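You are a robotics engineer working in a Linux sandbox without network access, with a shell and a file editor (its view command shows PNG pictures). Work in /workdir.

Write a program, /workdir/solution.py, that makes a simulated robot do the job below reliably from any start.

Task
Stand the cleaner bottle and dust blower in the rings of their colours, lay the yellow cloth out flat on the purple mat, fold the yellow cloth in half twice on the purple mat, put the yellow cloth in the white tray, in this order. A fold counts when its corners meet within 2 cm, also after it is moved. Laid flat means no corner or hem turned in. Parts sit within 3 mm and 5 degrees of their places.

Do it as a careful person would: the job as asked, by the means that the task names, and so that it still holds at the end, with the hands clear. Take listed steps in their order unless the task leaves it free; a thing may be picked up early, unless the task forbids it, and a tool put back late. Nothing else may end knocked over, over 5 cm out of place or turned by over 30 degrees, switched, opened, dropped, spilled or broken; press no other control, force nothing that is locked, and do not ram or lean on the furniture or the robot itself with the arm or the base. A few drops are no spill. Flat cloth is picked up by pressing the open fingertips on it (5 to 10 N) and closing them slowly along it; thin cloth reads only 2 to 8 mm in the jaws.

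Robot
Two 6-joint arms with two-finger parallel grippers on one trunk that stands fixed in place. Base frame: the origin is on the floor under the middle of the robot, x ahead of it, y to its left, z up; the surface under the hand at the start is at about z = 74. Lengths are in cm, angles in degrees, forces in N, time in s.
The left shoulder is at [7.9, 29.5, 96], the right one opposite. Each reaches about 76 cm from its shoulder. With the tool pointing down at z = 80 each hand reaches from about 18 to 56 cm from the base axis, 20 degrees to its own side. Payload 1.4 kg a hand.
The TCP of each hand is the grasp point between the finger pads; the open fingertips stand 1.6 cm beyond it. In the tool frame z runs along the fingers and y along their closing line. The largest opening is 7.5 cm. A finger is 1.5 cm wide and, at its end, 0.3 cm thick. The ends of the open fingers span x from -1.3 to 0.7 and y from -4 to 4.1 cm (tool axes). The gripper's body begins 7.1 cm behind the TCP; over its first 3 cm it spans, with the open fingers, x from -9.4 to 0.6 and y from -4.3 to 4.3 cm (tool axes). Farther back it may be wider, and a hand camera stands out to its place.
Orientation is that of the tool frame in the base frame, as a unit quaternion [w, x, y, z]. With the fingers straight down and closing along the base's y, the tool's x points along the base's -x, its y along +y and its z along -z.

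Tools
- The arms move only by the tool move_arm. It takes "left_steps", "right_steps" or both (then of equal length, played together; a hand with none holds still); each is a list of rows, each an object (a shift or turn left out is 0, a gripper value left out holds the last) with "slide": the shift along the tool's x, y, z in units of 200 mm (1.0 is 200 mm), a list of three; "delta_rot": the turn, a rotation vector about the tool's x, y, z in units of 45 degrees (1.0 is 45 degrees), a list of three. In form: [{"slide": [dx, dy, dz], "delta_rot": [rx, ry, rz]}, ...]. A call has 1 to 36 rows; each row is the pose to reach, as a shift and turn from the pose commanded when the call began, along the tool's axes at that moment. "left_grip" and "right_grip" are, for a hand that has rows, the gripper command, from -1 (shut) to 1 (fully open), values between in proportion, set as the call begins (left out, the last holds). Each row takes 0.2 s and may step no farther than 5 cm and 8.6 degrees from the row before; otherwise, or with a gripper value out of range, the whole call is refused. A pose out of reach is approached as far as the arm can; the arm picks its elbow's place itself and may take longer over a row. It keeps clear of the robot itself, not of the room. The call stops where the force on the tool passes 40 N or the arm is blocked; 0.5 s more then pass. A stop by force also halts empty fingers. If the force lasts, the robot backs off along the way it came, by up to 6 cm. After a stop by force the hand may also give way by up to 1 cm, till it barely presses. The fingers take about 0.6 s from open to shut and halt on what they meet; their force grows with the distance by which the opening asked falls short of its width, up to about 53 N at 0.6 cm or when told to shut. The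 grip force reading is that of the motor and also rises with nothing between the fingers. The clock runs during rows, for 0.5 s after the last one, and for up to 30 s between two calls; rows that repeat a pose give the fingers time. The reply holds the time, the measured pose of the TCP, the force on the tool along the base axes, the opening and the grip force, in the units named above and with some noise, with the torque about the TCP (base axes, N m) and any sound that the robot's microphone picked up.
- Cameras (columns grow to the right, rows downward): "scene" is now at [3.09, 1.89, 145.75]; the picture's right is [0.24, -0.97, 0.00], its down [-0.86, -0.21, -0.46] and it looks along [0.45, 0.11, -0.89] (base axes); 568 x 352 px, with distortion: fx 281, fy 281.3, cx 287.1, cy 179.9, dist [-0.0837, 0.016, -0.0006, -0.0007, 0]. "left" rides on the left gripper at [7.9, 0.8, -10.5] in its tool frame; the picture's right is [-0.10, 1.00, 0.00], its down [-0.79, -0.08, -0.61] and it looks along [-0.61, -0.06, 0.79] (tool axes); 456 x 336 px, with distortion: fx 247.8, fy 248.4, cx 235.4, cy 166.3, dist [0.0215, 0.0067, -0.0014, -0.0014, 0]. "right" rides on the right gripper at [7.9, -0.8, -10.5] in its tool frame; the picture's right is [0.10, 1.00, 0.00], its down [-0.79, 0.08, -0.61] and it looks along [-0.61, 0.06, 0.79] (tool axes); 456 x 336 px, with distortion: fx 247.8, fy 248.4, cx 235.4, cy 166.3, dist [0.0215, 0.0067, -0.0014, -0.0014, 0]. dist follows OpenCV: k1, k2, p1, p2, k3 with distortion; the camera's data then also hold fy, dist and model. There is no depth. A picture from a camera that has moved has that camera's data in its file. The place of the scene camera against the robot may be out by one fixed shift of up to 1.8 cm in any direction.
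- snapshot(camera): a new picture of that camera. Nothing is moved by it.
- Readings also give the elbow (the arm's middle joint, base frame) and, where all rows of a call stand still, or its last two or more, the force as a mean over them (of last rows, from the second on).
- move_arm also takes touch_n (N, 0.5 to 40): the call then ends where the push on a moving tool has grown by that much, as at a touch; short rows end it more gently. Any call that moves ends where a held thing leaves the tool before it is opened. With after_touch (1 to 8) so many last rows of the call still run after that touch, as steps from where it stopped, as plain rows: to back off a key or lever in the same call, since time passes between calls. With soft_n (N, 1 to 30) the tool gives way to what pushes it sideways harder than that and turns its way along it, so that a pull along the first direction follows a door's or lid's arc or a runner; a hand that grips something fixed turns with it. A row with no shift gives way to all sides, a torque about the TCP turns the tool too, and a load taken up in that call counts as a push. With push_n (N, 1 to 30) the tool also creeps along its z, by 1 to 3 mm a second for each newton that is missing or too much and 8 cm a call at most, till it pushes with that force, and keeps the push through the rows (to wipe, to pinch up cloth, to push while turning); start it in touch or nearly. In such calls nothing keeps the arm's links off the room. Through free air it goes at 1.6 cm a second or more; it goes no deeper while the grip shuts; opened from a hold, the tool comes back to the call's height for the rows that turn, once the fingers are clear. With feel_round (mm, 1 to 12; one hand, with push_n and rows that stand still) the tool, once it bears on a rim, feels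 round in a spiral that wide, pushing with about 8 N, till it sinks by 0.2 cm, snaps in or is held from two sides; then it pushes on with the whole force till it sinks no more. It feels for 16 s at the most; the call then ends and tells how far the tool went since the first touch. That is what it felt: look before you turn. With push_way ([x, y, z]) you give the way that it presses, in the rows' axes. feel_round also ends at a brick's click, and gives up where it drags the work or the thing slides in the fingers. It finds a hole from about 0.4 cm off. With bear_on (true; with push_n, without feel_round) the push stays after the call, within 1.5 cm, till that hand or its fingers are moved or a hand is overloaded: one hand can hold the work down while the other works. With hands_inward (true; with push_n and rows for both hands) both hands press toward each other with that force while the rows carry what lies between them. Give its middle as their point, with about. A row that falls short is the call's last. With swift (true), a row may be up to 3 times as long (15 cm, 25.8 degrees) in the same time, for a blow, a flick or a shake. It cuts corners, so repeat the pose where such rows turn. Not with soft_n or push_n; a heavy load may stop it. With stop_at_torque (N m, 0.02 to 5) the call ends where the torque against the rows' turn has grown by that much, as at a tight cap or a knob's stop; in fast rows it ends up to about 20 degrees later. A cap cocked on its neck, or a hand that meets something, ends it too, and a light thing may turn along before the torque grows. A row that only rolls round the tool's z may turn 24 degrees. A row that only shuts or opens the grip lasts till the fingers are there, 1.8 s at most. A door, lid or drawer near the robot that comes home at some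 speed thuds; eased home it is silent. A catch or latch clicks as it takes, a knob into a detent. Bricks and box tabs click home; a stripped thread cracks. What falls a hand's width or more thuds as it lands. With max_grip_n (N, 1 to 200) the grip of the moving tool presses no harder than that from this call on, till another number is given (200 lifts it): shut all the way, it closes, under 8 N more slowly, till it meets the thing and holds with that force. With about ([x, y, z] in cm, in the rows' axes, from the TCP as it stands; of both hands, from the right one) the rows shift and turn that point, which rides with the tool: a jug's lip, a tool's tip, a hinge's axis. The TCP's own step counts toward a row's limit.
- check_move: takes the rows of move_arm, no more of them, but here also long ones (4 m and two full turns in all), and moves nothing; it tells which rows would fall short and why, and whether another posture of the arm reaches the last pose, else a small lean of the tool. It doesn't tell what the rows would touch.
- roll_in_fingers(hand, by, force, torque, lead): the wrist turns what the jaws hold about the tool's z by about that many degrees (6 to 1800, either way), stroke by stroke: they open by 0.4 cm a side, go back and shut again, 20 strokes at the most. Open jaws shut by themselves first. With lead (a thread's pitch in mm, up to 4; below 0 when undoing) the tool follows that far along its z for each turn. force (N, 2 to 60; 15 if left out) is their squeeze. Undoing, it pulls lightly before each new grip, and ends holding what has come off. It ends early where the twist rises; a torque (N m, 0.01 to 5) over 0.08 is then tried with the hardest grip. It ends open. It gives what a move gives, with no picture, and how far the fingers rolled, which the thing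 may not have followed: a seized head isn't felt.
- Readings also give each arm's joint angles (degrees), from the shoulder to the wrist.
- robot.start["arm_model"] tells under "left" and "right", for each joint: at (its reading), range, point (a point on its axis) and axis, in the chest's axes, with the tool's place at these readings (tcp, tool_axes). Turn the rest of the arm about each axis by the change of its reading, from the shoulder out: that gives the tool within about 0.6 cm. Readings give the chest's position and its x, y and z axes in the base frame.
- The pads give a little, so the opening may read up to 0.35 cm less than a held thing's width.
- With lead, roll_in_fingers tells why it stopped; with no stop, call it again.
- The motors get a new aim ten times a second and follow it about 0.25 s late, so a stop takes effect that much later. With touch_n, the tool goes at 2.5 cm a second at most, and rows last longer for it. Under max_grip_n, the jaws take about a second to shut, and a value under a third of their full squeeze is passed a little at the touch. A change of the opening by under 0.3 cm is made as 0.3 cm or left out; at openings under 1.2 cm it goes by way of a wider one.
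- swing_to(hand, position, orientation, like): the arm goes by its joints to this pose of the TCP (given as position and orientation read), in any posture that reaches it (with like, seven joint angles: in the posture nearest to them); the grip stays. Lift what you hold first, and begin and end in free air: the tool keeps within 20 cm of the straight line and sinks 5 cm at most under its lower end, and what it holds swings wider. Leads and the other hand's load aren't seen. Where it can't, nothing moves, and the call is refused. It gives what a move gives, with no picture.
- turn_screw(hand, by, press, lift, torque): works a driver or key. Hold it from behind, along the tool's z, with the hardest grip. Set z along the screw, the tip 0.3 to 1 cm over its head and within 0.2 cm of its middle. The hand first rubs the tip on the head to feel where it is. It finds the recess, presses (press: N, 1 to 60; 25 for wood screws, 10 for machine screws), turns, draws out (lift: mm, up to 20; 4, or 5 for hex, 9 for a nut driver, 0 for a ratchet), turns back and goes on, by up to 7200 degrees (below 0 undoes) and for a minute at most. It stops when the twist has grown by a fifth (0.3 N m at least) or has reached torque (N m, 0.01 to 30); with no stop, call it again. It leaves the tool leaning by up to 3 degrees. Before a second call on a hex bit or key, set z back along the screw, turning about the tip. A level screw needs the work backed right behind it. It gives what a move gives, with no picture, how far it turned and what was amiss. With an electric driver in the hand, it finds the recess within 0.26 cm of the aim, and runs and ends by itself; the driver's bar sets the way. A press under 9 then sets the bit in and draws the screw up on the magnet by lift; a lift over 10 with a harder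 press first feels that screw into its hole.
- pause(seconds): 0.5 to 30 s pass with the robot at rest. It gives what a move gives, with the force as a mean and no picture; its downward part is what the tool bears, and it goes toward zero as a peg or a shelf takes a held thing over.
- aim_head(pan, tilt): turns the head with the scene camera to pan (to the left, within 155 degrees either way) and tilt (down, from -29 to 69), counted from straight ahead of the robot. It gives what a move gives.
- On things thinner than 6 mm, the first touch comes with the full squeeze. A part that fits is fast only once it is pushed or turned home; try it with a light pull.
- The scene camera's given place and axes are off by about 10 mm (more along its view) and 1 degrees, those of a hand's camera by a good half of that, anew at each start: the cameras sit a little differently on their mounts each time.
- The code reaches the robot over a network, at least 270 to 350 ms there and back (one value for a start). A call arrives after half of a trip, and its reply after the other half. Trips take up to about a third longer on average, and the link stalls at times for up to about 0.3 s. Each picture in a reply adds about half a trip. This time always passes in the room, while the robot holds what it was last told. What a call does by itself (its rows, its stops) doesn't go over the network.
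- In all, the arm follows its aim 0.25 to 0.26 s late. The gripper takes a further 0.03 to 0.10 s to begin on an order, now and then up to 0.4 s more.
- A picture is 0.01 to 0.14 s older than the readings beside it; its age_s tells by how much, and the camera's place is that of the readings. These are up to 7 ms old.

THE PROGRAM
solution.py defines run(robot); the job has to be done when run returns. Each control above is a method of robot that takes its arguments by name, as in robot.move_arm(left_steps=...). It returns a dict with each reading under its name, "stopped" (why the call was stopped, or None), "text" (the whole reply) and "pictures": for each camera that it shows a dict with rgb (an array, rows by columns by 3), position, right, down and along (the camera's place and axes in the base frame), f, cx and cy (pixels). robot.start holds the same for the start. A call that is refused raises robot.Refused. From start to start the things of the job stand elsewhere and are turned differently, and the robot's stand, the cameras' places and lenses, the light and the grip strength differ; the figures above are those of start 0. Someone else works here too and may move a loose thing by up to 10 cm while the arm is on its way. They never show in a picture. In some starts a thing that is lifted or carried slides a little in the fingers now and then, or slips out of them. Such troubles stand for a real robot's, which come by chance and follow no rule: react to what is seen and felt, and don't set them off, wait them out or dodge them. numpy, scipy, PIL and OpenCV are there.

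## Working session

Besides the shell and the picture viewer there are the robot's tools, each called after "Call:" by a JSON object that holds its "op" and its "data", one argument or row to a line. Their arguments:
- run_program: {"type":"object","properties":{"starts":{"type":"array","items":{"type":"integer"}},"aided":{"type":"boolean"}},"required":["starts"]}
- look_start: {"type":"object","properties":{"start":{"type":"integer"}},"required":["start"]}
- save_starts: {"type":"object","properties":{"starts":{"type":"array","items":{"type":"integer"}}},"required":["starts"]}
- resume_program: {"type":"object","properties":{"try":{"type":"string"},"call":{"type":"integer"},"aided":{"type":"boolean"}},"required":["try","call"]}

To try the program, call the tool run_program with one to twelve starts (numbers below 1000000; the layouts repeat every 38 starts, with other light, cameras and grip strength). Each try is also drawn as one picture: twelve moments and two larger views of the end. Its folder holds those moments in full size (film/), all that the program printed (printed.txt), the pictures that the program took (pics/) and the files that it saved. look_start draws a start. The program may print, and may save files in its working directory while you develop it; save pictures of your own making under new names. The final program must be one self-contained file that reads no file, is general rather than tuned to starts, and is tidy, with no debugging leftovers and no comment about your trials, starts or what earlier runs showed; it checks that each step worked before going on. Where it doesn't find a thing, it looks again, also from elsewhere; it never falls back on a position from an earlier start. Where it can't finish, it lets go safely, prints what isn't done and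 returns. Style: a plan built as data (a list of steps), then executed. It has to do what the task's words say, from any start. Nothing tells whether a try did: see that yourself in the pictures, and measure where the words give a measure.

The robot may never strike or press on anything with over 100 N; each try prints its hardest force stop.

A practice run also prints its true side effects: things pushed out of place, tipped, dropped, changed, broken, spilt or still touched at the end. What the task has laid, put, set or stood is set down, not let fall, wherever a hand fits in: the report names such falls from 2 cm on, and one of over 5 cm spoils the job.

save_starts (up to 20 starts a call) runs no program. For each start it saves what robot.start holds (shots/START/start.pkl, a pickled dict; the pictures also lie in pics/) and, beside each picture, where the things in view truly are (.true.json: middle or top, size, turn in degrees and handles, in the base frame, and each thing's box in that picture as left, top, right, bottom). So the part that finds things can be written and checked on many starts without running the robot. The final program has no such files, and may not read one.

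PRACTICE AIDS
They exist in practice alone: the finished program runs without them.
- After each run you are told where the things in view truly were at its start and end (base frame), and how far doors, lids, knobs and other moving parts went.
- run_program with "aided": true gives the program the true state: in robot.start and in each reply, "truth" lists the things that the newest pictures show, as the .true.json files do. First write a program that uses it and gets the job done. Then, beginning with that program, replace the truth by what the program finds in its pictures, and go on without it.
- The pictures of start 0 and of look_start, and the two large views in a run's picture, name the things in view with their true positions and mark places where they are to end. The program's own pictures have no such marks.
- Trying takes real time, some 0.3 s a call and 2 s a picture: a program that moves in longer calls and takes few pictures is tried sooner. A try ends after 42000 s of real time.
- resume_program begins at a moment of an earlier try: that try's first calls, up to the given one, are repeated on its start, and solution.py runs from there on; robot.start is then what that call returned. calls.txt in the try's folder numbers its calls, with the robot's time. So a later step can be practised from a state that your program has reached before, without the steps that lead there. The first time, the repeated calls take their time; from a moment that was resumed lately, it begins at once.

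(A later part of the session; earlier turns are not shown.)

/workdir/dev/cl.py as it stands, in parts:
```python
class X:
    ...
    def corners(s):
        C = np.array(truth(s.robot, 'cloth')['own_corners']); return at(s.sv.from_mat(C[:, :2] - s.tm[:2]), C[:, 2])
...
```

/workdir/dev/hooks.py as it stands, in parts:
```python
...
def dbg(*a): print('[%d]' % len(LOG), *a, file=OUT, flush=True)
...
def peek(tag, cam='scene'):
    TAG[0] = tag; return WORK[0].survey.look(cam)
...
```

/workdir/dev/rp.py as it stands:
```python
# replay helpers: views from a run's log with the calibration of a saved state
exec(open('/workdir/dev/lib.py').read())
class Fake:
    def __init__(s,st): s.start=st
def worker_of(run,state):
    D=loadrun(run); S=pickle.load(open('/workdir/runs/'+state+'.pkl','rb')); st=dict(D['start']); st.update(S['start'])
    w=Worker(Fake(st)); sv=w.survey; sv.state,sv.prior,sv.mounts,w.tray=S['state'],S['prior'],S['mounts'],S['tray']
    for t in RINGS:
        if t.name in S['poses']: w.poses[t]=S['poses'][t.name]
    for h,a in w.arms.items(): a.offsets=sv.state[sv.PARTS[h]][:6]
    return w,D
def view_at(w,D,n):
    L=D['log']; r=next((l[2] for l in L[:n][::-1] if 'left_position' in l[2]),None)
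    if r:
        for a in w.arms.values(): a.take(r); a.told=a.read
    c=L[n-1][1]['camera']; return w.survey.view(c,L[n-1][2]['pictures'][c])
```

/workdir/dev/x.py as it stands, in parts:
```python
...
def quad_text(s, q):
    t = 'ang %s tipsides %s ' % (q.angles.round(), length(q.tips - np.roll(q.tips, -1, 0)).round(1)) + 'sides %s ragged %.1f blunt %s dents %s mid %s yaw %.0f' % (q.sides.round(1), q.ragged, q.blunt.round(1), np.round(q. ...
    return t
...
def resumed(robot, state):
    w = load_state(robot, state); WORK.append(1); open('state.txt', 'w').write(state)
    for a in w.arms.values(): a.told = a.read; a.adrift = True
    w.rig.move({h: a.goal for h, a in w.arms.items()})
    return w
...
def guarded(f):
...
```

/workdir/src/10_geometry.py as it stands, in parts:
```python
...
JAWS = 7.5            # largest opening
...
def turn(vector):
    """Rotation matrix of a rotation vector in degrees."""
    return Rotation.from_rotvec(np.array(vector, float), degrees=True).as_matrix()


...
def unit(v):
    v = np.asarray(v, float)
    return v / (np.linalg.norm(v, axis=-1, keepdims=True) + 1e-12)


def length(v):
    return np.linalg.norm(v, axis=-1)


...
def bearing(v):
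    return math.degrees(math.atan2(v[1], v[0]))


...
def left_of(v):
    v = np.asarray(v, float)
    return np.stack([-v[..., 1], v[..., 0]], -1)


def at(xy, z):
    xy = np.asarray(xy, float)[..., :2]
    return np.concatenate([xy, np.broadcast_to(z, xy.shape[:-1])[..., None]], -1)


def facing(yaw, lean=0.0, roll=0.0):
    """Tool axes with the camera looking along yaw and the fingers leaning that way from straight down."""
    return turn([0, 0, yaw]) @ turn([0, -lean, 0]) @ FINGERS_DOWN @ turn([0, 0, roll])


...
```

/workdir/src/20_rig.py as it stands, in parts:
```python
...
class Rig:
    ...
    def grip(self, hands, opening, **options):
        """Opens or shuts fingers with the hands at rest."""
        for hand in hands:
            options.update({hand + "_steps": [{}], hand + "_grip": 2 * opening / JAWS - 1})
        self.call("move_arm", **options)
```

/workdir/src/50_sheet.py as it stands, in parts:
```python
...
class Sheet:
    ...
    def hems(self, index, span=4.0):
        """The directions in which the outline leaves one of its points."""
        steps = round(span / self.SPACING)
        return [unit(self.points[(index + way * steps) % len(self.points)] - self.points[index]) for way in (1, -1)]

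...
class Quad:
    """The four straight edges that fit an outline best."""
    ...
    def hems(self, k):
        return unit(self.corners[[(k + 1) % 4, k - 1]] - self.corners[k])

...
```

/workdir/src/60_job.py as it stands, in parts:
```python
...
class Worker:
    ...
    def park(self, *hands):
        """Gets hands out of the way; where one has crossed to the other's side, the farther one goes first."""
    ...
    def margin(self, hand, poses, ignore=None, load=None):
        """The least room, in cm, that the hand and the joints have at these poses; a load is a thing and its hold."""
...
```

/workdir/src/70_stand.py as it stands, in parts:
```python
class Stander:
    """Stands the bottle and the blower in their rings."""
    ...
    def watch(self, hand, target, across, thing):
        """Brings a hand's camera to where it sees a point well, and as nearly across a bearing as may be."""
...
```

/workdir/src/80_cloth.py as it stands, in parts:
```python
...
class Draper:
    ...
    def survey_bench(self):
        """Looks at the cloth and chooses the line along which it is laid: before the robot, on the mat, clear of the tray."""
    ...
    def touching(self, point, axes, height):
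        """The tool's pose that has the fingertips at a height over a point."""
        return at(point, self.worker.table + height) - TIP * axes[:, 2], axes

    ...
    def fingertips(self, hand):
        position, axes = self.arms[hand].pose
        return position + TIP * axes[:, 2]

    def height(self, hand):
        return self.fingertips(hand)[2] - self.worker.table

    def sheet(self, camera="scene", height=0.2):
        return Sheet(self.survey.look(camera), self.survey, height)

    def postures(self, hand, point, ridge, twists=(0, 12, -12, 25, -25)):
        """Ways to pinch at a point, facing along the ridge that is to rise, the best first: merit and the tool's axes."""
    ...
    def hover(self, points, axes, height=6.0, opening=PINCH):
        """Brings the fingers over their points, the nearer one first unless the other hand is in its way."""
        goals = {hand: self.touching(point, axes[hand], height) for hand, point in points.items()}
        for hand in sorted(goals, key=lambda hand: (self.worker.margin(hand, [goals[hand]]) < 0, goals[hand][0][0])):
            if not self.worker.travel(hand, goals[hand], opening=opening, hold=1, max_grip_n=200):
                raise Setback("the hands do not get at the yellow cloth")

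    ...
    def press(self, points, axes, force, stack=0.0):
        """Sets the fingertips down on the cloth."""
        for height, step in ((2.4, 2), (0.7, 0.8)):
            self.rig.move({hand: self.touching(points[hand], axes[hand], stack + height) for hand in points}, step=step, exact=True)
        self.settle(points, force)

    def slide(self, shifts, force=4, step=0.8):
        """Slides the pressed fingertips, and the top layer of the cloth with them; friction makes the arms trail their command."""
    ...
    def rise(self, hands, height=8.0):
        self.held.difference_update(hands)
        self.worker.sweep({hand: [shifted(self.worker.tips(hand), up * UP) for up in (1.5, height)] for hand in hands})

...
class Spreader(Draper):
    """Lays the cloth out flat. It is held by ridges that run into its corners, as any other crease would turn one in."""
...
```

```bash
cd /workdir && cat dev/hooks.py; cat dev/b.sh; python - <<'E'
import pickle,glob
L=pickle.load(open('runs/108_start5/log.pkl','rb'))
print(type(L), L.keys() if isinstance(L,dict) else len(L))
E
```

```text
import pickle, time, sys, os
TAGS = []; TAG = [None]; WORK = []
LOG = []
OUT = open('dbg.txt', 'w')
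np.set_printoptions(suppress=True, linewidth=220, precision=2)
def dbg(*a): print('[%d]' % len(LOG), *a, file=OUT, flush=True)
_call = Rig.call
def _logged(self, name, **kw):
    t0 = time.time()
    r = _call(self, name, **kw)
    LOG.append((name, {k: (v if not k.endswith('_steps') else len(v)) for k, v in kw.items()}, {k: v for k, v in r.items() if k != 'text'}, time.time() - t0))
    if name == 'snapshot':
        f = sys._getframe(1); names = []
        while f and len(names) < 1:
            if f.f_code.co_name not in ('look', 'sheet', 'overview', 'g', 'call', '<lambda>'): names.append(f.f_code.co_name)
            f = f.f_back
        TAGS.append((TAG[0] or names[0], len(LOG))); TAG[0] = None
        c = next((t for t in r.get('truth', []) if 'cloth' in t['name']), None)
        if c and kw['camera'] == 'scene' and WORK and WORK[0].tray and WORK[1:]: dbg('  <%s>' % TAGS[-1][0], cloth_text(c))
    for k, v in r.items():
        if 'out of reach' in k: dbg('   REACH', k[:10], v[:120])
    if r.get('stopped') and not (kw.get('touch_n') and 'as much as was asked' in r['stopped']): dbg('   STOPPED', r['stopped'][:150])
    return r
Rig.call = _logged
def truth(robot, key, top=False):
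    for r in [l[2] for l in LOG[::-1]] + [robot.start]:
        for t in r.get('truth', []):
            if key in t['name'] and ('top' in t) == top: return t
def dump(robot, extra=None):
    pickle.dump(dict(start=robot.start, log=LOG, extra=extra), open('log.pkl', 'wb'))
def short(v):
    if isinstance(v, Shape): return v.name
    if isinstance(v, View): return '<%s>' % getattr(v, 'name', '')
    if isinstance(v, np.ndarray):
        if v.shape == (3, 3): return 'R(z=%s)' % v[:, 2].round(2)
        return str(v.round(2)) if v.size < 13 else '<%s>' % (v.shape,)
    if isinstance(v, (tuple, list)): return '(' + ', '.join(short(x) for x in v[:6]) + ')'
    if isinstance(v, dict): return '{' + ', '.join(f'{short(k)}: {short(x)}' for k, x in v.items()) + '}'
    if isinstance(v, (float, np.floating)): return '%.2f' % v
    return str(v)[:40]
def trace(cls, *names, args=False):
    for name in names:
        def make(f, name):
            def g(self, *a, **k):
                t0 = time.process_time(); r = f(self, *a, **k)
                dbg(name, short(a) if args else '', '->', short(r), '(%.1fs)' % (time.process_time() - t0) if time.process_time() - t0 > 1 else ''); return r
            return g
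        setattr(cls, name, make(getattr(cls, name), name))
def save_state(w, name):
    sv = w.survey
    pickle.dump(dict(state=sv.state, prior=sv.prior, mounts=sv.mounts, tray=w.tray, poses={t.name: p for t, p in w.poses.items()}, told={h: a.told for h, a in w.arms.items()},
                     start={k: v for k, v in w.rig.robot.start.items() if k in ('arm_model', 'chest position')}, call=len(LOG)), open(name + '.pkl', 'wb'))
    dbg('saved', name)
def load_state(robot, path):
    S = pickle.load(open('/workdir/runs/' + path + '.pkl', 'rb'))
    robot.start.update(S['start'])
    w = Worker(robot); sv = w.survey; sv.state, sv.prior, sv.mounts, w.tray = S['state'], S['prior'], S['mounts'], S['tray']
    for t in RINGS:
        if t.name in S['poses']: w.poses[t] = S['poses'][t.name]
    for h, a in w.arms.items(): a.offsets = sv.state[sv.PARTS[h]][:6]; a.told = S['told'][h]
    return w
def now(): return next((l[2]['t'] for l in LOG[::-1] if 't' in l[2]), 0)
def own(C):
    w = WORK[0]; tm = truth(w.rig.robot, 'mat', True); C = np.array(C, float)
    return at(w.survey.from_mat((C[:, :2] - tm['top'][:2]) @ turn([0, 0, 45 * round(w.survey.mat_yaw / 45)])[:2, :2]), C[:, 2] - 74) if tm else C
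def cloth_text(c):
    C = own(c['own_corners'])
    return 't=%.0f open %.2f top %.1f ' % (now(), c['lies_open'], c['top_z'] - 74) + ' '.join('(%.1f %.1f %.1f)' % tuple(p) for p in C) + ' sides ' + str(length(C - np.roll(C, -1, 0)).round(1))
def peek(tag, cam='scene'):
    TAG[0] = tag; return WORK[0].survey.look(cam)
def after(cls, name, f):
    old = getattr(cls, name)
    def g(self, *a, **k):
        r = old(self, *a, **k); f(self, r, *a, **k); return r
    setattr(cls, name, g)
def before(cls, name, f):
    old = getattr(cls, name)
    def g(self, *a, **k):
        f(self, *a, **k); return old(self, *a, **k)
    setattr(cls, name, g)
def start_number(): return int(os.getcwd().split('start')[-1])
def watch_margin(w, ways, **k):
    for h, way in ways.items():
        rows = in_steps([w.tips(h)], zip(way), 4, 20); m = [w.margin(h, [w.reaching(h, r[0])]) for r in rows]
        if min(m) < 0.3: dbg('   margin', h, '%.1f' % min(m), 'at', rows[int(np.argmin(m))][0][0])
before(Worker, 'sweep', watch_margin)
#!/bin/bash
cd /workdir; cat src/*.py dev/hooks.py dev/x.py dev/y.py ${2:+dev/$2.py} dev/$1.py > solution.py; python -m py_compile solution.py && echo built
<class 'dict'> dict_keys(['start', 'log', 'extra'])
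```

```bash
cd /workdir && cat dev/q.py | cut -c1-200; echo ------; cat dev/e31.py | cut -c1-220; python - <<'E'
import pickle,glob
L=pickle.load(open('runs/108_start5/log.pkl','rb'))
for l in L['log'][::-1]:
    c=[t for t in l[2].get('truth',[]) if 'cloth' in t['name']]
    if c: print(c[0]); break
E
cat dev/y.py | cut -c1-200 | head -30
```

```text
def report(d, tag, park=True):
    if park: d.worker.park()
    TAG[0] = tag; sheet = d.sheet(); q = Quad(sheet, d.survey.mat_yaw); dbg('>>', tag, 'share %.2f' % sheet.share, quad_text(d, q)); return sheet, q
def poke_axes(d, h, *points, yaw=0, lean=8):
    options = []
    for twist in range(-90, 91, 15):
        for tilt in {lean, -8, 0, 16, 24, 32, 40}:
            axes = facing(d.survey.mat_yaw + yaw + twist, tilt)
            margin = d.worker.margin(h, [d.touching(p, axes, z) for p in points for z in (0, 5)])
            options.append((min(margin, 1.5) - 0.004 * abs(twist) - 0.01 * abs(tilt - lean), twist, tilt, axes))
    best = max(options, key=lambda o: o[0]); dbg('   posture', h, '%.1f' % best[0], best[1:3]); return best[3]
def pin(d, h, p, force=8, yaw=0):
    ax = {h: poke_axes(d, h, p, yaw=yaw)}; d.hover({h: p}, ax, 3.5, opening=0); d.press({h: p}, ax, force); d.bear_down([h], force, hold=2, bear_on=True)
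def stroke(d, h, a, b, force=3, yaw=0, opening=0, step=1.0, lean=8, rise=5):
    ax = {h: poke_axes(d, h, a, b, yaw=yaw, lean=lean)}; d.hover({h: a}, ax, 3.5, opening=opening); d.press({h: a}, ax, force)
    d.bear_down([h], force, {h: b - a}, step=step, hold=1); dbg('   stroked', h, (d.fingertips(h)[:2] - b).round(1), 'h %.2f' % d.height(h), 'F', d.arms[h].force)
    if rise: d.rise([h], rise)
def closeup(d, h, p, tag, yaw=0, height=5, lean=15):
    d.hover({h: p}, {h: poke_axes(d, h, p, yaw=yaw, lean=lean)}, height, opening=7.5); peek(tag, h)
def shake(d, offsets, hands=HANDS):
    args = {}
    for h in hands:
        R = d.arms[h].told[1]; args[h + '_steps'] = [{'slide': (np.array(o, float) @ R / 20).tolist()} for o in offsets]
    r = d.rig.call('move_arm', swift=True, **args); dbg('   shaken', r['stopped'], [d.arms[h].gap for h in hands])
def pull(d, points, shifts, force=4, yaws=None, lean=8):
    axes = {h: poke_axes(d, h, points[h], points[h] + shifts[h], yaw=(yaws or {}).get(h, 0), lean=lean) for h in points}
    d.hover(points, axes, 4, opening=0); d.press(points, axes, force, 0.3); d.slide(shifts, force); d.rise(list(points), 5)
def hem_views(d, q, tag):
    for h, k in (('left', 3), ('right', 0)):
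        closeup(d, h, q.corners[k] + 2 * q.ahead - SIGN[h] * 5 * q.left, tag, height=7, lean=5)
def skim(d, h, a, b, clear=0.25, yaw=0, opening=0, leg=2.0, lean=8):
    axes = poke_axes(d, h, a, b, yaw=yaw, lean=lean); arm = d.arms[h]
    d.hover({h: a}, {h: axes}, 4, opening=opening); d.press({h: a}, {h: axes}, 2); h0 = d.height(h); H = []
    n = math.ceil(length(b - a) / leg); lift = 0.3
    for k in range(n + 1):
        d.rig.move({h: d.touching(a + (b - a) * k / n, axes, h0 + clear + lift)}, step=0.7, hold=1)
        H.append(d.height(h) - h0); lift += 0.7 * (clear - H[-1])
    dbg('   skim', h, 'h0 %.2f' % h0, np.round(H, 2), 'lift %.2f' % lift); d.rise([h], 5)
def grip_hem(d, sheet, ends, inset, depth, phi):
    corners = dict(zip(HANDS, sheet.points[ends])); hems = {h: sheet.hems(i, 8) for h, i in zip(HANDS, ends)}
    along = {'left': hems['left'][0], 'right': hems['right'][1]}; inward = {h: SIGN[h] * left_of(along[h]) for h in HANDS}
    ridges = {h: along[h] * math.cos(math.radians(phi)) + inward[h] * math.sin(math.radians(phi)) for h in HANDS}
    points = {h: corners[h] + inset * along[h] + depth * inward[h] for h in HANDS}
    merit, axes = d.pair_postures(points, ridges, twists=(0, 12, -12), both_ways=False); dbg('   merit %.1f' % merit)
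    d.hover(points, axes, 4)
    for h in HANDS:
        close = d.sheet(h); out = -unit(along[h] + inward[h]); shift = close.points[close.extreme(out, corners[h])] - corners[h]; dbg('   shift', shift)
        points[h] = points[h] + shift
    d.pinch(points, axes)
    return SIDE - 2 * (inset + 2 * math.sin(math.radians(phi)))
def lay_back(d, span, phi, tilt=0, low=3.5, back=1.3, drag=4.5, looks=True):
    yaw = 90 - phi; end = max(d.near + 11, 35.5); half_way = (d.middle() + [58, 0]) / 2
    def look(tag):
        if looks: peek(tag, 'left')
    d.carry_pair([(*half_way, 20, span - 0.3, yaw), (60, 0, 37, span, yaw), (68, 0, 37, span, yaw)], hold=4); look('hang'); peek('hang')
    d.carry_pair([(67, 0, 32, span, yaw), (end + 7, 0, 7, span, yaw, tilt), (end, 0, low, span, yaw, tilt)]); look('low')
    d.carry_pair([(end + 0.75 * back, 0, 1, span - 0.3, yaw, tilt), (end + back, 0, 0.6, span - 0.3, yaw)], step=0.8, exact=True)
    d.bear_down(HANDS, 5, hold=3); d.bear_down(HANDS, 5, hold=5, opening=PINCH + 0.6); look('open')
    d.slide({h: d.spot(-drag, (0.6 + 2 * math.sin(math.radians(phi))) * s) - d.spot(0, 0) for h, s in SIGN.items()}); look('slid')
    d.rise(HANDS)
def near_ends(d, sheet):
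    return list(d.hems_of(sheet)[0][1:])
def smooth_out(d, h, start, out, roll=1.5, force=5, tag=None):
    merit, axes = d.postures(h, start + 3 * out, left_of(out), twists=(0, 15, -15, 30, -30))[0]
    way = unit(axes[:2, 1]) * np.sign(axes[:2, 1] @ out); axes = turn(at(left_of(way), 0) * -roll) @ axes
    d.hover({h: start}, {h: axes}, 4, opening=0); d.press({h: start}, {h: axes}, force)
    if tag: peek(tag, h)
    for opening in (2.5, 5, 7.5):
        d.bear_down([h], force, {h: start + opening / 2 * way - d.fingertips(h)[:2]}, step=0.7, hold=1, opening=opening)
        if tag and opening > 3: peek(tag, h)
    y = d.arms[h].pose[1][:, 1]; dbg('   smoothed', h, 'merit %.1f' % merit, 'off', (d.fingertips(h)[:2] - start - 3.75 * way).round(1), 'outer up %.2f' % (7.5 * y[2] * np.sign(y[:2] @ way)), 'gap', d
    d.rise([h], 5)
def iron_corner(d, h, q, k, roll=2.5, force=5, tag=None, aside=0, depth=6.5):
    hems = q.hems(k); out = -unit(hems.sum(0)); corner = q.corners[k]
    merit, axes = d.postures(h, corner - 3 * out, left_of(out), lean=0, twists=(0, 15, -15, 30, -30))[0]
    way = unit(axes[:2, 1]) * np.sign(axes[:2, 1] @ out); axes = turn(at(left_of(way), 0) * -roll) @ axes
    d.hover({h: corner - depth * way}, {h: axes}, 5, opening=0); close = d.sheet(h)
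    shift = sum(hems[1 - i] * close.edge_offset(corner + 4 * hems[i], hems[1 - i], 2.5) for i in (0, 1)); corner = corner + shift
    low = 0.7 * np.clip(-axes[2, 0] * 8, -1, 1) * axes[:2, 0]; start = corner - depth * way - low + aside * left_of(way)
    d.press({h: start}, {h: axes}, force)
    for opening in (2.5, 5, 6.2, 7.5):
        d.bear_down([h], force, {h: start + opening / 2 * way - d.fingertips(h)[:2]}, step=0.7, hold=1, opening=opening)
        if tag and opening > 3: peek(tag, h)
    y = d.arms[h].pose[1][:, 1]; dbg('   ironed', h, 'merit %.1f lean %.0f' % (merit, math.degrees(math.acos(-axes[2, 2]))), 'shift', shift.round(1), 'off', ((d.fingertips(h)[:2] - start - 3.75 * way)
    d.rise([h], 5)
    if tag: peek(tag, h); peek(tag)
------
def edge_pinch(d, h, place, along, gather, beyond=0.8, force=6, lean=8, **kw):
    "along: way the hand faces"
    inward = SIGN[h] * left_of(along); axes = facing(bearing(along), lean); opening = gather + beyond
    mid = lambda p: p + (gather - opening / 2) * inward
    d.worker.travel(h, d.touching(mid(place), axes, 5), opening=opening, hold=1, max_grip_n=200)
    place = place + d.sheet(h).edge_offset(place, inward, 2.5) * inward
    for height, step in ((2.0, 2), (0.7, 0.8)): d.rig.move({h: d.touching(mid(place), axes, height)}, step=step, exact=True)
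    d.settle([h], force); p, a = d.arms[h].pose
    dbg('  landed off %.2f h %.2f gap %.2f' % (((p + TIP * a[:, 2])[:2] - mid(place)) @ inward, d.height(h), d.arms[h].gap))
    peek('down%.1f' % gather, h)
    d.bear_down([h], force, hold=7, opening=0, **kw); g0 = d.arms[h].gap
    d.worker.sweep({h: [d.above(d.place_of(h), 2, axes), d.above(d.place_of(h) + 2 * inward, 7, axes)]}, step=1.5)
    peek('up%.1f' % gather, h); dbg('gather', gather, h, 'gap', g0, d.arms[h].gap)
    d.worker.sweep({h: [d.above(place + 0.2 * inward, 1.5, axes)]}); d.lower([h], 0.0); d.rig.grip([h], 3); d.rise([h], 6); peek('after%.1f' % gather, h)
def go(robot):
    w = resumed(robot, '052_start8/stood'); d = Spreader(w); sheet = d.survey_bench(); q = Quad(sheet, 0); dbg(q.corners)
    for h, k, gs in (('left', 3, (1.0, 1.5, 2.0)), ('right', 0, (1.25, 1.75, 2.5))):
        along = q.hems(k)[0 if h == 'left' else 1]
        for i, g in enumerate(gs):
            edge_pinch(d, h, q.corners[k] + (1.6 + 6 * i) * along, along, g)
        w.park(); peek('done')
run = guarded(go)
{'name': 'yellow cloth', 'centre': [44.5, 0.8, 74.1], 'corners': [[61.4, -16.0, 75.9], [62.0, 18.8, 74.1], [26.9, 18.4, 74.1], [27.3, -16.9, 75.4]], 'top_z': 75.9, 'own_corners': [[61.4, -16.0, 75.9], [62.0, 18.8, 74.1], [26.9, 18.4, 74.1], [27.3, -16.9, 75.4]], 'lies_open': 1.0}
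def corners_now(d, tag='c'):
    peek(tag); return true_cloth()[0]
def true_quad(d):
    C = corners_now(d)[:, :2]; m = C.mean(0)
    return C[[np.argmax((C - m) @ heading(a)) for a in (-135, -45, 45, 135)]]
def mid_fold(d, P, way=-1, inset=1.5, lean=8, lift=20.5, end=None, drag=4, opening=4.5, force=10):
    "P: near right, far right, far left, near left"
    mids = {'right': P[:2].mean(0), 'left': P[2:].mean(0)}; left = unit(mids['left'] - mids['right'])
    points = {h: mids[h] - s * inset * left for h, s in SIGN.items()}
    axes = {h: facing(bearing(-s * left), lean) for h, s in SIGN.items()}
    d.rig.move({h: d.worker.route(h, d.touching(points[h], axes[h], 5)) for h in HANDS}, opening=opening, hold=1, max_grip_n=200)
    d.rig.move({h: d.touching(points[h], axes[h], 0.8) for h in HANDS}, step=1.2, exact=True); d.settle(HANDS, force)
    d.bear_down(HANDS, force, hold=7, opening=0); d.held.update(HANDS); Q = true_quad(d)
    dbg('pinch', *['%s gap %.2f far-near %.2f' % (h, d.arms[h].gap, length(Q[b] - d.arms[h].pose[0][:2]) - length(Q[a] - d.arms[h].pose[0][:2])) for h, a, b in (('left', 3, 2), ('right', 0, 1))])
    span = d.apart(); x0, y0 = d.on_bench((d.place_of("left") + d.place_of("right")) / 2)
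    def st(*S): return {h: [d.above(d.spot(x, y + s * (span + e) / 2), z, facing(d.survey.mat_yaw - 90 * s, lean)) for x, y, z, e in S] for h, s in SIGN.items()}
    end = end or (33 if way < 0 else 50); top = end - way * (17.7 + drag)
    d.carry(st((x0, y0, 10, 0), ((x0 + top) / 2, 0, lift, 0.2), (top - 2 * way, 0, lift, 0.2)), step=2, hold=2)
    dbg('hanging', corners_now(d, 'hang').round(1).tolist())
    d.carry(st((top, 0, 17, 0.2), (top + way * 13, 0, 5, 0.2), (end - way, 0, 2, 0.2), (end, 0, 1.5, 0)), step=1.6, hold=1)
    corners_now(d, 'laid'); dbg('laid', gaps_text(1))
    d.rig.grip(HANDS, 3); d.rise(HANDS); d.worker.park(); corners_now(d, 'fold1'); dbg('== FOLD1', gaps_text(1))
def probe(d, h, p, axes, opening, force, tag, lift=5, back=True, **kw):
    w = d.worker
    w.travel(h, d.touching(p, axes, 5), opening=opening, hold=1, max_grip_n=200)
    d.rig.move({h: d.touching(p, axes, 1.0)}, step=1.2, exact=True); d.settle([h], force); h0 = d.height(h)
    d.bear_down([h], force, hold=8, opening=0, **kw); g0 = d.arms[h].gap
    w.sweep({h: [d.above(d.place_of(h), lift, axes)]}, step=1.5)
    peek(tag); dbg('>>', tag, 'opening', opening, 'force', force, 'h %.2f' % h0, 'gap', g0, d.arms[h].gap)
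    if back:
```

```bash
cd /workdir && cat dev/e70.py; python dev/tv.py x.85 c4 108_start5 108_start3 108_start13 corner0:right corner1:right corner2:left corner3:left 2>&1 | tail -3; cat dev/tv.py
```

```text
SETBACKS = 0; ROUNDS = 14; PLAN = PLAN[:3]
def corner_views(s, *a):
    q = Quad(s.survey_bench(), s.survey.mat_yaw)
    if min(q.sides) < 28: return
    for k in range(4):
        h = HANDS[k < 2]; out = unit(q.corners[k] - q.middle); p = q.corners[k] - 1.5 * out
        s.hover({h: p}, {h: s.postures(h, p, left_of(out), (0, 20, -20, 40, -40, 180, 160, -160, 140, -140))[0][1]}, 4, JAWS); peek('corner%d' % k, h)
        if k == 1: s.worker.park()
_spread = Spreader.spread
def spread(s):
    try: _spread(s)
    finally: corner_views(s)
Spreader.spread = spread
run = guarded(whole)
# usage: tv.py [xscale] [ccols] run[:n,n] ... [tags]: rectified top views (scene) and hand pictures
exec(open('/workdir/dev/rp.py').read())
scale=1;cols=6;MARK=False;W=24;runs=[];filt=[];K=6.5
for a in sys.argv[1:]:
    if a[0]=='x' and a[1] in '.0123': scale=float(a[1:])
    elif a[0]=='c' and a[1:].isdigit(): cols=int(a[1:])
    elif a=='mark': MARK=True
    elif a[0]=='w' and a[1:].isdigit(): W=int(a[1:])
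    elif '_start' in a: runs.append(a)
    else: filt.append(a)
ims=[];labs=[]
for spec in runs:
    run,_,ns=spec.partition(':'); p=f'/workdir/runs/{run}/state.txt'
    w,D=worker_of(run,open(p).read() if os.path.exists(p) else run+'/stood'); L=D['log']
    for tag,n in D['extra']:
        c=L[n-1][1]['camera']
        if ns:
            if str(n) not in ns.split(','): continue
        elif filt and not any((f==tag+':'+c or f==tag or (f.endswith('*') and tag.startswith(f[:-1])) or f==':'+c) for f in filt): continue
        v=view_at(w,D,n); N=int(48*K*scale)
        if c=='scene':
            R=turn([0,0,w.survey.mat_yaw])[:2,:2]; u=np.linspace(W,-W,N); g=np.stack(np.meshgrid(u,u,indexing='ij'),-1)@R.T+R@[46.5,0]+[0,0]
            yl=np.argwhere(v.colour('yellow'))[:,::-1]; P=v.on_plane(yl,w.table)[:,:2]; P=P[(np.abs(w.survey.to_mat(P))<[35,50]).all(1)]
            if len(P)>100: g=g-R@[46.5,0]+np.round((np.percentile(P,1,0)+np.percentile(P,99,0))/2)
            im=cv2.remap(v.rgb,v.project(at(g,w.table+.2)).astype(np.float32),None,cv2.INTER_CUBIC)
            T=L[n-1][2].get('truth',[]); cl=next((t for t in T if 'cloth' in t['name']),None); tm=next((t for l in [D['start']]+[x[2] for x in L] for t in l.get('truth',[]) if 'mat' in t['name'] and 'top' in t),None)
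            if MARK and cl:
                for C in np.array(cl['own_corners']):
                    p=at(C[:2]-tm['top'][:2]+w.survey.mat_middle,C[2]-74+w.table); xy=v.on_plane(v.project(p[None]),w.table+.2)[0,:2]; r,cc=(W-(xy-g.mean((0,1)))@R)/(2*W)*N
                    cv2.circle(im,(int(cc),int(r)),4,(255,0,0) if C[2]>74.25 else (0,0,255),1)
        else: im=cv2.resize(np.ascontiguousarray(v.rgb[::-1,::-1][:,60:396]),(N,N),interpolation=cv2.INTER_AREA)
        im=np.clip(im*(215/max(np.percentile(im[...,0],95),60)),0,255).astype(np.uint8)
        ims.append(im); labs.append(f'{run.replace("_start"," s")} {n} {tag}')
mont(ims,'/workdir/view/a.png',cols,1,labs)
```

View /workdir/view/a.png

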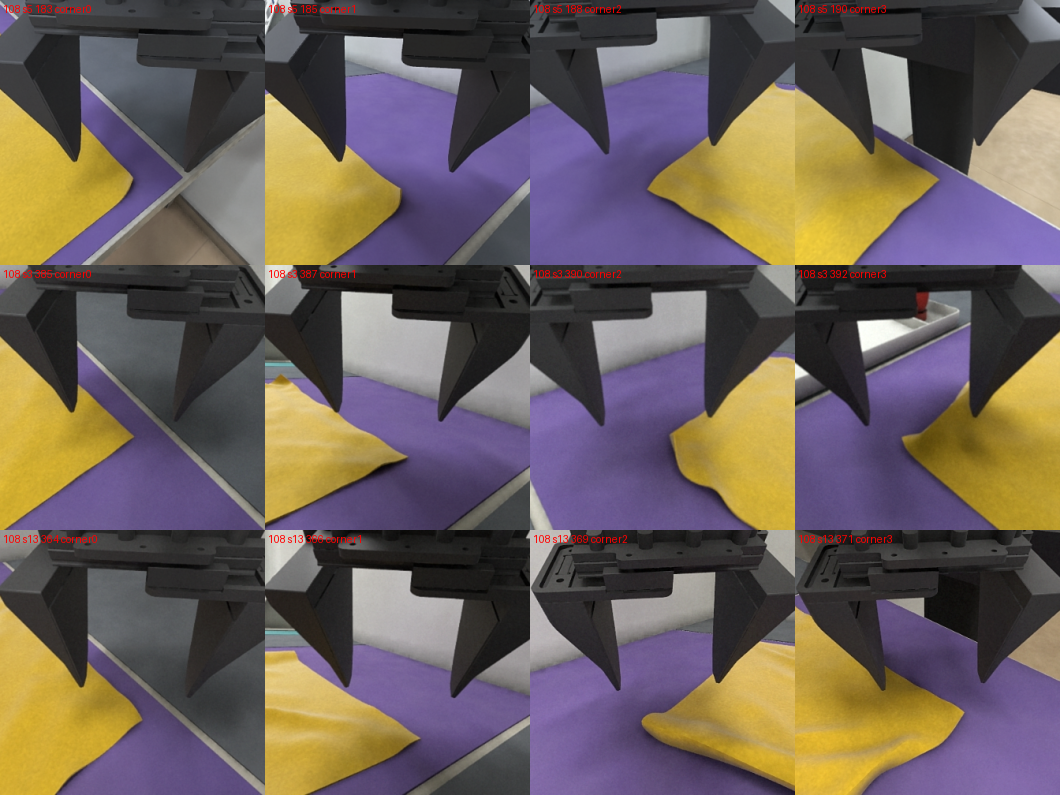

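```bash
cd /workdir && cat > dev/r.py <<'E'
def report(d, tag, park=True):
    if park: d.worker.park()
    TAG[0] = tag; sheet = d.sheet(); q = Quad(sheet, d.survey.mat_yaw); dbg('>>', tag, 'share %.2f' % sheet.share, quad_text(d, q)); return sheet, q
def slanted(way, side, tilt):
    return turn(at(left_of(way), 0) * tilt) @ facing(bearing(way) + side)
def closeup(d, h, p, out, tag, height=4):
    p = p - 1.5 * out
    d.hover({h: p}, {h: d.postures(h, p, left_of(out), (0, 20, -20, 40, -40, 180, 160, -160, 140, -140))[0][1]}, height, JAWS); peek(tag, h)
def wipe(d, h, start, way, far, side, tilt, force=3, watch=None):
    axes = slanted(way, side, tilt)
    dbg('wipe', h, side, tilt, 'margin %.1f' % d.worker.margin(h, [d.touching(start, axes, 0), d.touching(start + far * way, axes, 0)]))
    d.hover({h: start}, {h: axes}, 4, 0); d.press({h: start}, {h: axes}, force); H = [d.height(h)]
    for k in range(3):
        d.slide({h: far / 3 * way}, force, step=0.4); H.append(d.height(h))
        if watch: peek('wipe', watch)
    dbg('   heights', np.round(H, 2), 'went %.1f' % ((d.fingertips(h)[:2] - start) @ way)); d.rise([h], 5)
E
cat > dev/e81.py <<'E'
def go(robot):
    w = resumed(robot, '108_start8/stood'); d = Spreader(w); d.survey_bench(); sheet, q = report(d, 'start')
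    for side, tilt in ((0, 30), (-90, 50), (0, 0)):
        out = -unit(q.hems(0).sum(0)); edge = sheet.points[length(sheet.points - q.corners[0]).argmin()]
        closeup(d, 'right', edge, out, 'before')
        Stander(w).watch('left', at(edge, w.table + 0.5), bearing(out), None)
        wipe(d, 'right', edge + (2.0 if tilt else -0.3) * out, -out, 7.5 if tilt else 4.5, side, tilt, watch='left')
        peek('wiped', 'left'); closeup(d, 'right', edge, out, 'after'); sheet, q2 = report(d, 'wiped')
run = guarded(go)
E
bash dev/b.sh e81 r; sed -n '236,243p' runs/108_start8/calls.txt
```

```text
built
236 477.6 s move_arm
237 479.2 s move_arm
238 483.4 s move_arm
239 488.8 s move_arm
240 489.1 s snapshot
241 492.9 s move_arm
242 497.2 s move_arm
243 498.5 s move_arm
```

Call:
{"op": "resume_program", "data": {
  "try": "108_start8",
  "call": 240,
  "aided": true
}}

```text
start 8: the program ran to its end; ended at 550 s after 35 calls; force stops 0; side effects: none; picture: runs/111_start8/film.png
truly, at the start (base frame, cm): blue screen cleaner bottle middle [37.3, 6.0, 81.2], turned -162.0 degrees; red dust blower middle [41.3, 19.5, 80.4], turned -7.0 degrees; yellow cloth middle [39.0, -26.7, 75.8], its own corners [[33.2, -24.3, 74.1], [33.0, -34.9, 74.1], [47.1, -24.6, 74.1], [37.1, -18.3, 74.4]], 30% lying open; purple mat top [54.6, 8.6, 74.0], turned -90.0 degrees; white tray top [36.8, 46.9, 74.4], turned -90.0 degrees; white tray middle [40.6, 46.9, 75.8], turned -90.0 degrees
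truly, at the end (base frame, cm): blue screen cleaner bottle middle [52.9, 51.9, 81.6], turned -101.0 degrees; red dust blower middle [53.1, 41.9, 80.8], turned 22.0 degrees; yellow cloth middle [43.7, 3.5, 74.3], its own corners [[25.7, 20.5, 74.1], [34.6, -8.7, 74.1], [61.6, -14.0, 74.1], [60.5, 20.9, 74.1]], 89% lying open; purple mat top [54.6, 8.6, 74.0], turned -90.0 degrees; white tray top [36.8, 46.9, 74.4], turned -90.0 degrees
```

```bash
cd /workdir && R=$(ls runs | tail -1); cut -c1-250 runs/$R/dbg.txt; python dev/tv.py x.8 c7 mark w24 $R
```

```text
[2]   <survey_bench> t=490 open 0.96 top 1.2 (27.0 20.4 0.1) (30.3 -13.2 0.1) (62.4 -14.5 0.1) (61.8 20.4 0.1) sides [33.8 32.1 34.9 34.8]
[3]   <start> t=490 open 0.96 top 1.2 (27.0 20.4 0.1) (30.3 -13.2 0.1) (62.4 -14.5 0.1) (61.8 20.4 0.1) sides [33.8 32.1 34.9 34.8]
[3] >> start share 0.97 ang [116. 102. 109.  99.] tipsides [32.4 34.6 34.3 34.6] sides [35.3 35.2 34.7 35.1] ragged 2.3 blunt [2.9 0.2 0.2 0.5] dents [0.  0.4 0.  0. ] mid [44.1 -0.9] yaw 0
[6] wipe right 0 30 margin 0.4
[10]    slide right [ 28. -19.] by [1.8 1.8]
[16]    slide right [ 29. -17.] by [1.8 1.8]
[21]    slide right [ 31. -16.] by [1.8 1.8]
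[24]    heights [0.57 0.57 0.6  0.65] went 7.3
[24]    margin right -0.3 at [32.84 -9.91 76.23]
[30]   <wiped> t=538 open 0.89 top 2.6 (27.0 20.4 0.1) (35.5 -8.9 0.1) (62.4 -14.5 0.1) (61.8 20.4 0.1) sides [30.5 27.5 34.9 34.8]
[30] >> wiped share 0.90 ang [146. 102. 109.  99.] tipsides [32.  34.6 34.1 26.9] sides [34.  36.3 35.2 28.1] ragged 3.1 blunt [2.5 1.3 0.2 0.9] dents [0.  0.4 0.  0. ] mid [44.5  0.6] yaw 3
[33] wipe right -90 50 margin -37.7
[34]    REACH right hand row 8 (row 8: joint 4 at its end (1 is at the shoulder); short by 0.1 cm and 6.0 degrees)
[34]   !! SETBACK the hands do not get at the yellow cloth hover<wipe<go<run
[34] TROUBLE the hands do not get at the yellow cloth
[35]   <trouble> t=549 open 0.89 top 2.6 (27.0 20.4 0.1) (35.5 -8.9 0.1) (62.4 -14.5 0.1) (61.8 20.4 0.1) sides [30.5 27.5 34.9 34.8]
[35] == END t=549
```

View /workdir/view/a.png

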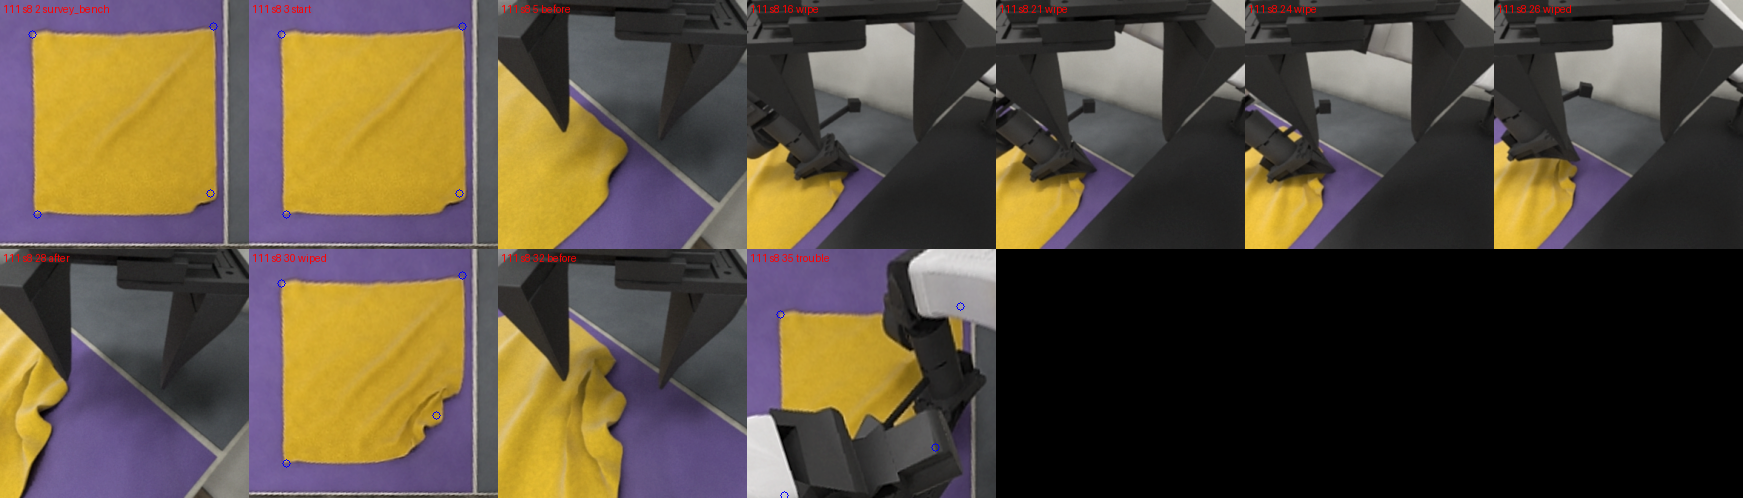

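```bash
cd /workdir; python dev/tv.py x2.2 c2 111_start8:5,32; cp view/a.png view/b.png; grep -n "shake\|skim\|iron_corner" dev/e*.py | cut -c1-170
```

```text
dev/e58.py:5:    shake(self, [(7, 0, 0), (-7, 0, 0)] * 3 + [(0, 0, 0)] * 6); peek('shakeH')
dev/e58.py:6:    shake(self, [(0, 0, -7), (0, 0, 7)] * 3 + [(0, 0, 0)] * 6); peek('shakeV')
dev/e58.py:7:    shake(self, [(14, 0, 0), (0, 0, 0), (-14, 0, 0), (0, 0, 0)] * 2 + [(0, 0, 0)] * 8); peek('shakeS')
dev/e61.py:6:        skim(d, h, c - 10 * out, c + 3.5 * out, yaw=wrap(bearing(out) + 90, 180))
dev/e65.py:3:    for i, aside in enumerate((0, 0.6, -0.6)): iron_corner(d, h, q, 2, tag='p%d' % i, aside=aside)
dev/e65.py:4:    iron_corner(d, h, q, 3, tag='near')
```

View /workdir/view/b.png

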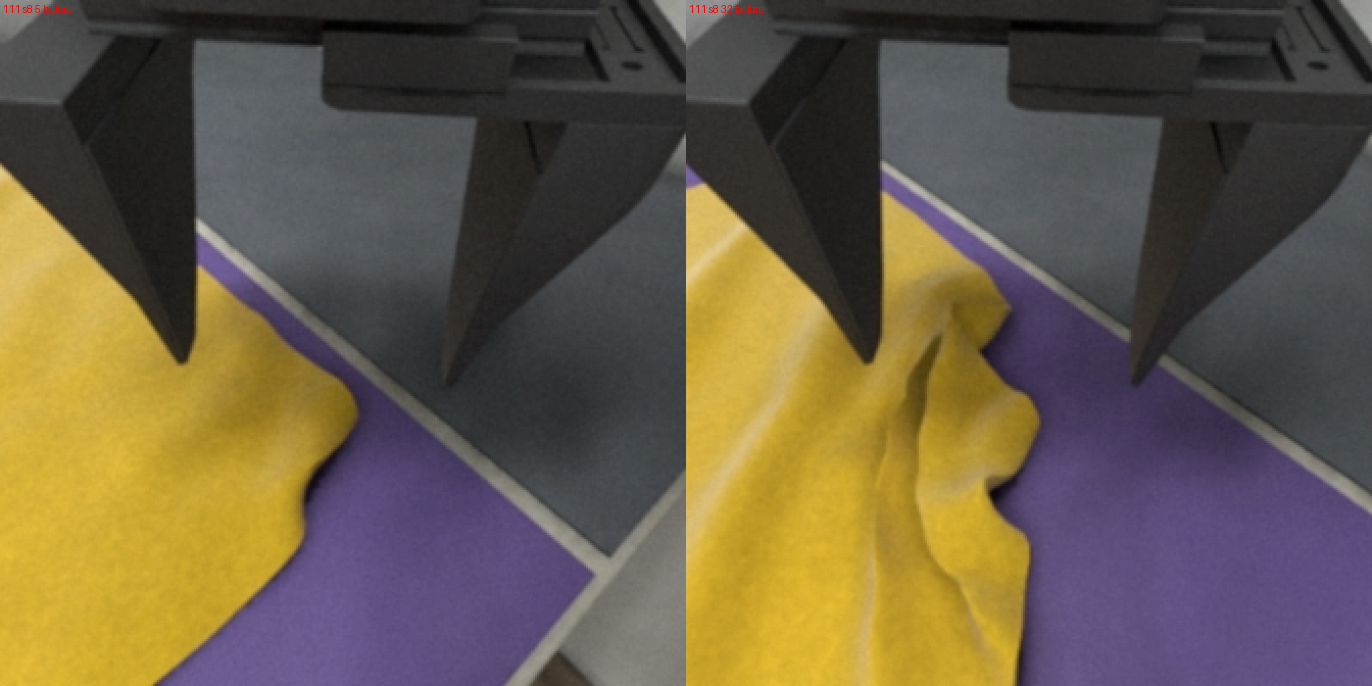

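```bash
cd /workdir && cat > dev/e82.py <<'E'
def go(robot):
    w = resumed(robot, '108_start8/stood'); d = Spreader(w); d.survey_bench(); sheet, q = report(d, 'start')
    out = -unit(q.hems(0).sum(0)); corner = q.corners[0]; edge = sheet.points[length(sheet.points - corner).argmin()]
    axes = facing(bearing(-out), 0)
    for force in (4, 4, 8, 8):
        d.hover({'right': edge}, {'right': axes}, 5, JAWS); TAG[0] = 'look'; close = d.sheet('right', 0.5)
        rel = (close.points - corner) @ np.c_[-out, left_of(out)]; ok = (np.abs(rel[:, 1]) < 1.5) & (rel[:, 0] < 14) & close.sure
        edge = close.points[ok][rel[ok, 0].argmin()]; dbg('edge', rel[ok][rel[ok, 0].argmin()])
        d.rig.grip(['right'], 0)
        start = edge - 0.5 * out
        d.press({'right': start}, {'right': axes}, force, 0.5); dbg('  pressed off', ((d.fingertips('right')[:2] - start) @ np.c_[-out, left_of(out)]).round(1), 'h %.2f' % d.height('right')); peek('pressed', 'right')
        for k in range(2):
            d.slide({'right': -1.6 * out}, force, step=0.3); dbg('  h %.2f' % d.height('right')); peek('slid', 'right')
        d.rise(['right'], 5); closeup(d, 'right', edge - 2 * out, out, 'after'); report(d, 'rolled'); edge = edge - 2 * out
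run = guarded(go)
E
bash dev/b.sh e82 r
```

```text
built
```

Call:
{"op": "resume_program", "data": {
  "try": "108_start8",
  "call": 240,
  "aided": true
}}

```text
start 8: the program ran to its end; ended at 651 s after 106 calls; force stops 0; side effects: none; picture: runs/112_start8/film.png
truly, at the start (base frame, cm): blue screen cleaner bottle middle [37.3, 6.0, 81.2], turned -162.0 degrees; red dust blower middle [41.3, 19.5, 80.4], turned -7.0 degrees; yellow cloth middle [39.0, -26.7, 75.8], its own corners [[33.2, -24.3, 74.1], [33.0, -34.9, 74.1], [47.1, -24.6, 74.1], [37.1, -18.3, 74.4]], 30% lying open; purple mat top [54.6, 8.6, 74.0], turned -90.0 degrees; white tray top [36.8, 46.9, 74.4], turned -90.0 degrees; white tray middle [40.6, 46.9, 75.8], turned -90.0 degrees
truly, at the end (base frame, cm): blue screen cleaner bottle middle [52.9, 51.9, 81.6], turned -101.0 degrees; red dust blower middle [53.1, 41.9, 80.8], turned 22.0 degrees; yellow cloth middle [44.0, 3.7, 74.3], its own corners [[25.7, 20.4, 74.1], [37.2, -6.9, 74.1], [61.6, -14.0, 74.1], [60.5, 20.9, 74.1]], 86% lying open; purple mat top [54.6, 8.6, 74.0], turned -90.0 degrees; white tray top [36.8, 46.9, 74.4], turned -90.0 degrees; white tray middle [40.6, 46.9, 75.8], turned -90.0 degrees; red-taped hard disk middle [37.6, 74.8, 79.6], turned -90.0 degrees
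```

```bash
cd /workdir && R=$(ls runs | tail -1); cut -c1-200 runs/$R/dbg.txt; python dev/tv.py x.9 c6 mark w24 $R look pressed slid after rolled
```

```text
[2]   <survey_bench> t=490 open 0.96 top 1.2 (27.0 20.4 0.1) (30.3 -13.2 0.1) (62.4 -14.5 0.1) (61.8 20.4 0.1) sides [33.8 32.1 34.9 34.8]
[3]   <start> t=490 open 0.96 top 1.2 (27.0 20.4 0.1) (30.3 -13.2 0.1) (62.4 -14.5 0.1) (61.8 20.4 0.1) sides [33.8 32.1 34.9 34.8]
[3] >> start share 0.97 ang [118. 101. 110.  98.] tipsides [32.5 34.5 34.3 34.6] sides [35.2 35.2 34.8 35.2] ragged 2.2 blunt [2.8 0.2 0.2 0.5] dents [0.  0.5 0.  0. ] mid [44.1 -0.9] yaw 0
[5] edge [2.85 1.38]
[11]   pressed off [ 0. -0.] h 0.15
[12]    slide right [ 30. -17.] by [1.1 1.1]
[17]   h 0.11
[18]    slide right [ 31. -16.] by [1.1 1.1]
[23]   h 0.15
[29]   <rolled> t=530 open 0.94 top 1.7 (27.0 20.4 0.1) (32.5 -12.0 0.1) (62.4 -14.5 0.1) (61.8 20.4 0.1) sides [32.9 30.1 34.9 34.8]
[29] >> rolled share 0.95 ang [125. 100. 110.  99.] tipsides [30.7 34.5 34.3 33.3] sides [31.5 35.2 35.7 35.3] ragged 2.2 blunt [2.2 0.3 0.2 1.3] dents [0.  0.5 0.  0. ] mid [44.8 -0.9] yaw 4
[31] edge [5.32 1.45]
[37]   pressed off [0.1 0.1] h 0.18
[38]    slide right [ 32. -16.] by [1.1 1.1]
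[42]   h 0.16
[43]    slide right [ 33. -15.] by [1.1 1.1]
[46]   h 0.18
[52]   <rolled> t=566 open 0.92 top 2.2 (27.0 20.4 0.1) (34.2 -10.5 0.3) (62.4 -14.5 0.1) (61.8 20.4 0.1) sides [31.8 28.5 34.9 34.8]
[52] >> rolled share 0.93 ang [154. 100. 110.  99.] tipsides [34.2 34.6 34.3 27.3] sides [36.  36.2 34.7 28.5] ragged 3.5 blunt [2.3 1.2 0.2 0.4] dents [0.  0.5 0.  0. ] mid [44.1  0.5] yaw 0
[54] edge [7.5 0.8]
[59]   pressed off [ 0.  -0.1] h 0.13
[60]    slide right [ 33. -13.] by [1.1 1.1]
[67]   h 0.13
[68]    slide right [ 34. -12.] by [1.1 1.1]
[73]   h 0.19
[79]   <rolled> t=608 open 0.90 top 2.1 (27.0 20.4 0.1) (36.5 -8.4 0.6) (62.4 -14.5 0.1) (61.8 20.4 0.1) sides [30.4 26.6 34.9 34.8]
[79] >> rolled share 0.90 ang [151. 101. 109.  98.] tipsides [33.4 34.3 34.3 26.2] sides [36.  36.4 34.8 26.7] ragged 3.9 blunt [2.4 1.3 0.3 0.5] dents [0.  0.6 0.  0. ] mid [44.2  0.9] yaw 1
[81] edge [10.4   0.84]
[86]   pressed off [0.2 0.2] h 0.18
[87]    slide right [ 35. -11.] by [1.1 1.1]
[94]   h 0.15
[95]    slide right [ 36. -10.] by [1.1 1.1]
[100]   h 0.18
[106]   <rolled> t=650 open 0.86 top 2.1 (27.0 20.3 0.1) (38.1 -7.1 0.1) (62.4 -14.5 0.1) (61.8 20.4 0.1) sides [29.6 25.4 34.9 34.8]
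[106] >> rolled share 0.86 ang [151. 101. 109.  97.] tipsides [34.1 34.4 34.3 23.8] sides [36.1 36.6 35.  24. ] ragged 3.9 blunt [1.6 1.6 0.2 0.7] dents [0.  0.5 0.  0. ] mid [44.3  1.5] yaw 2
[106] == END t=650
```

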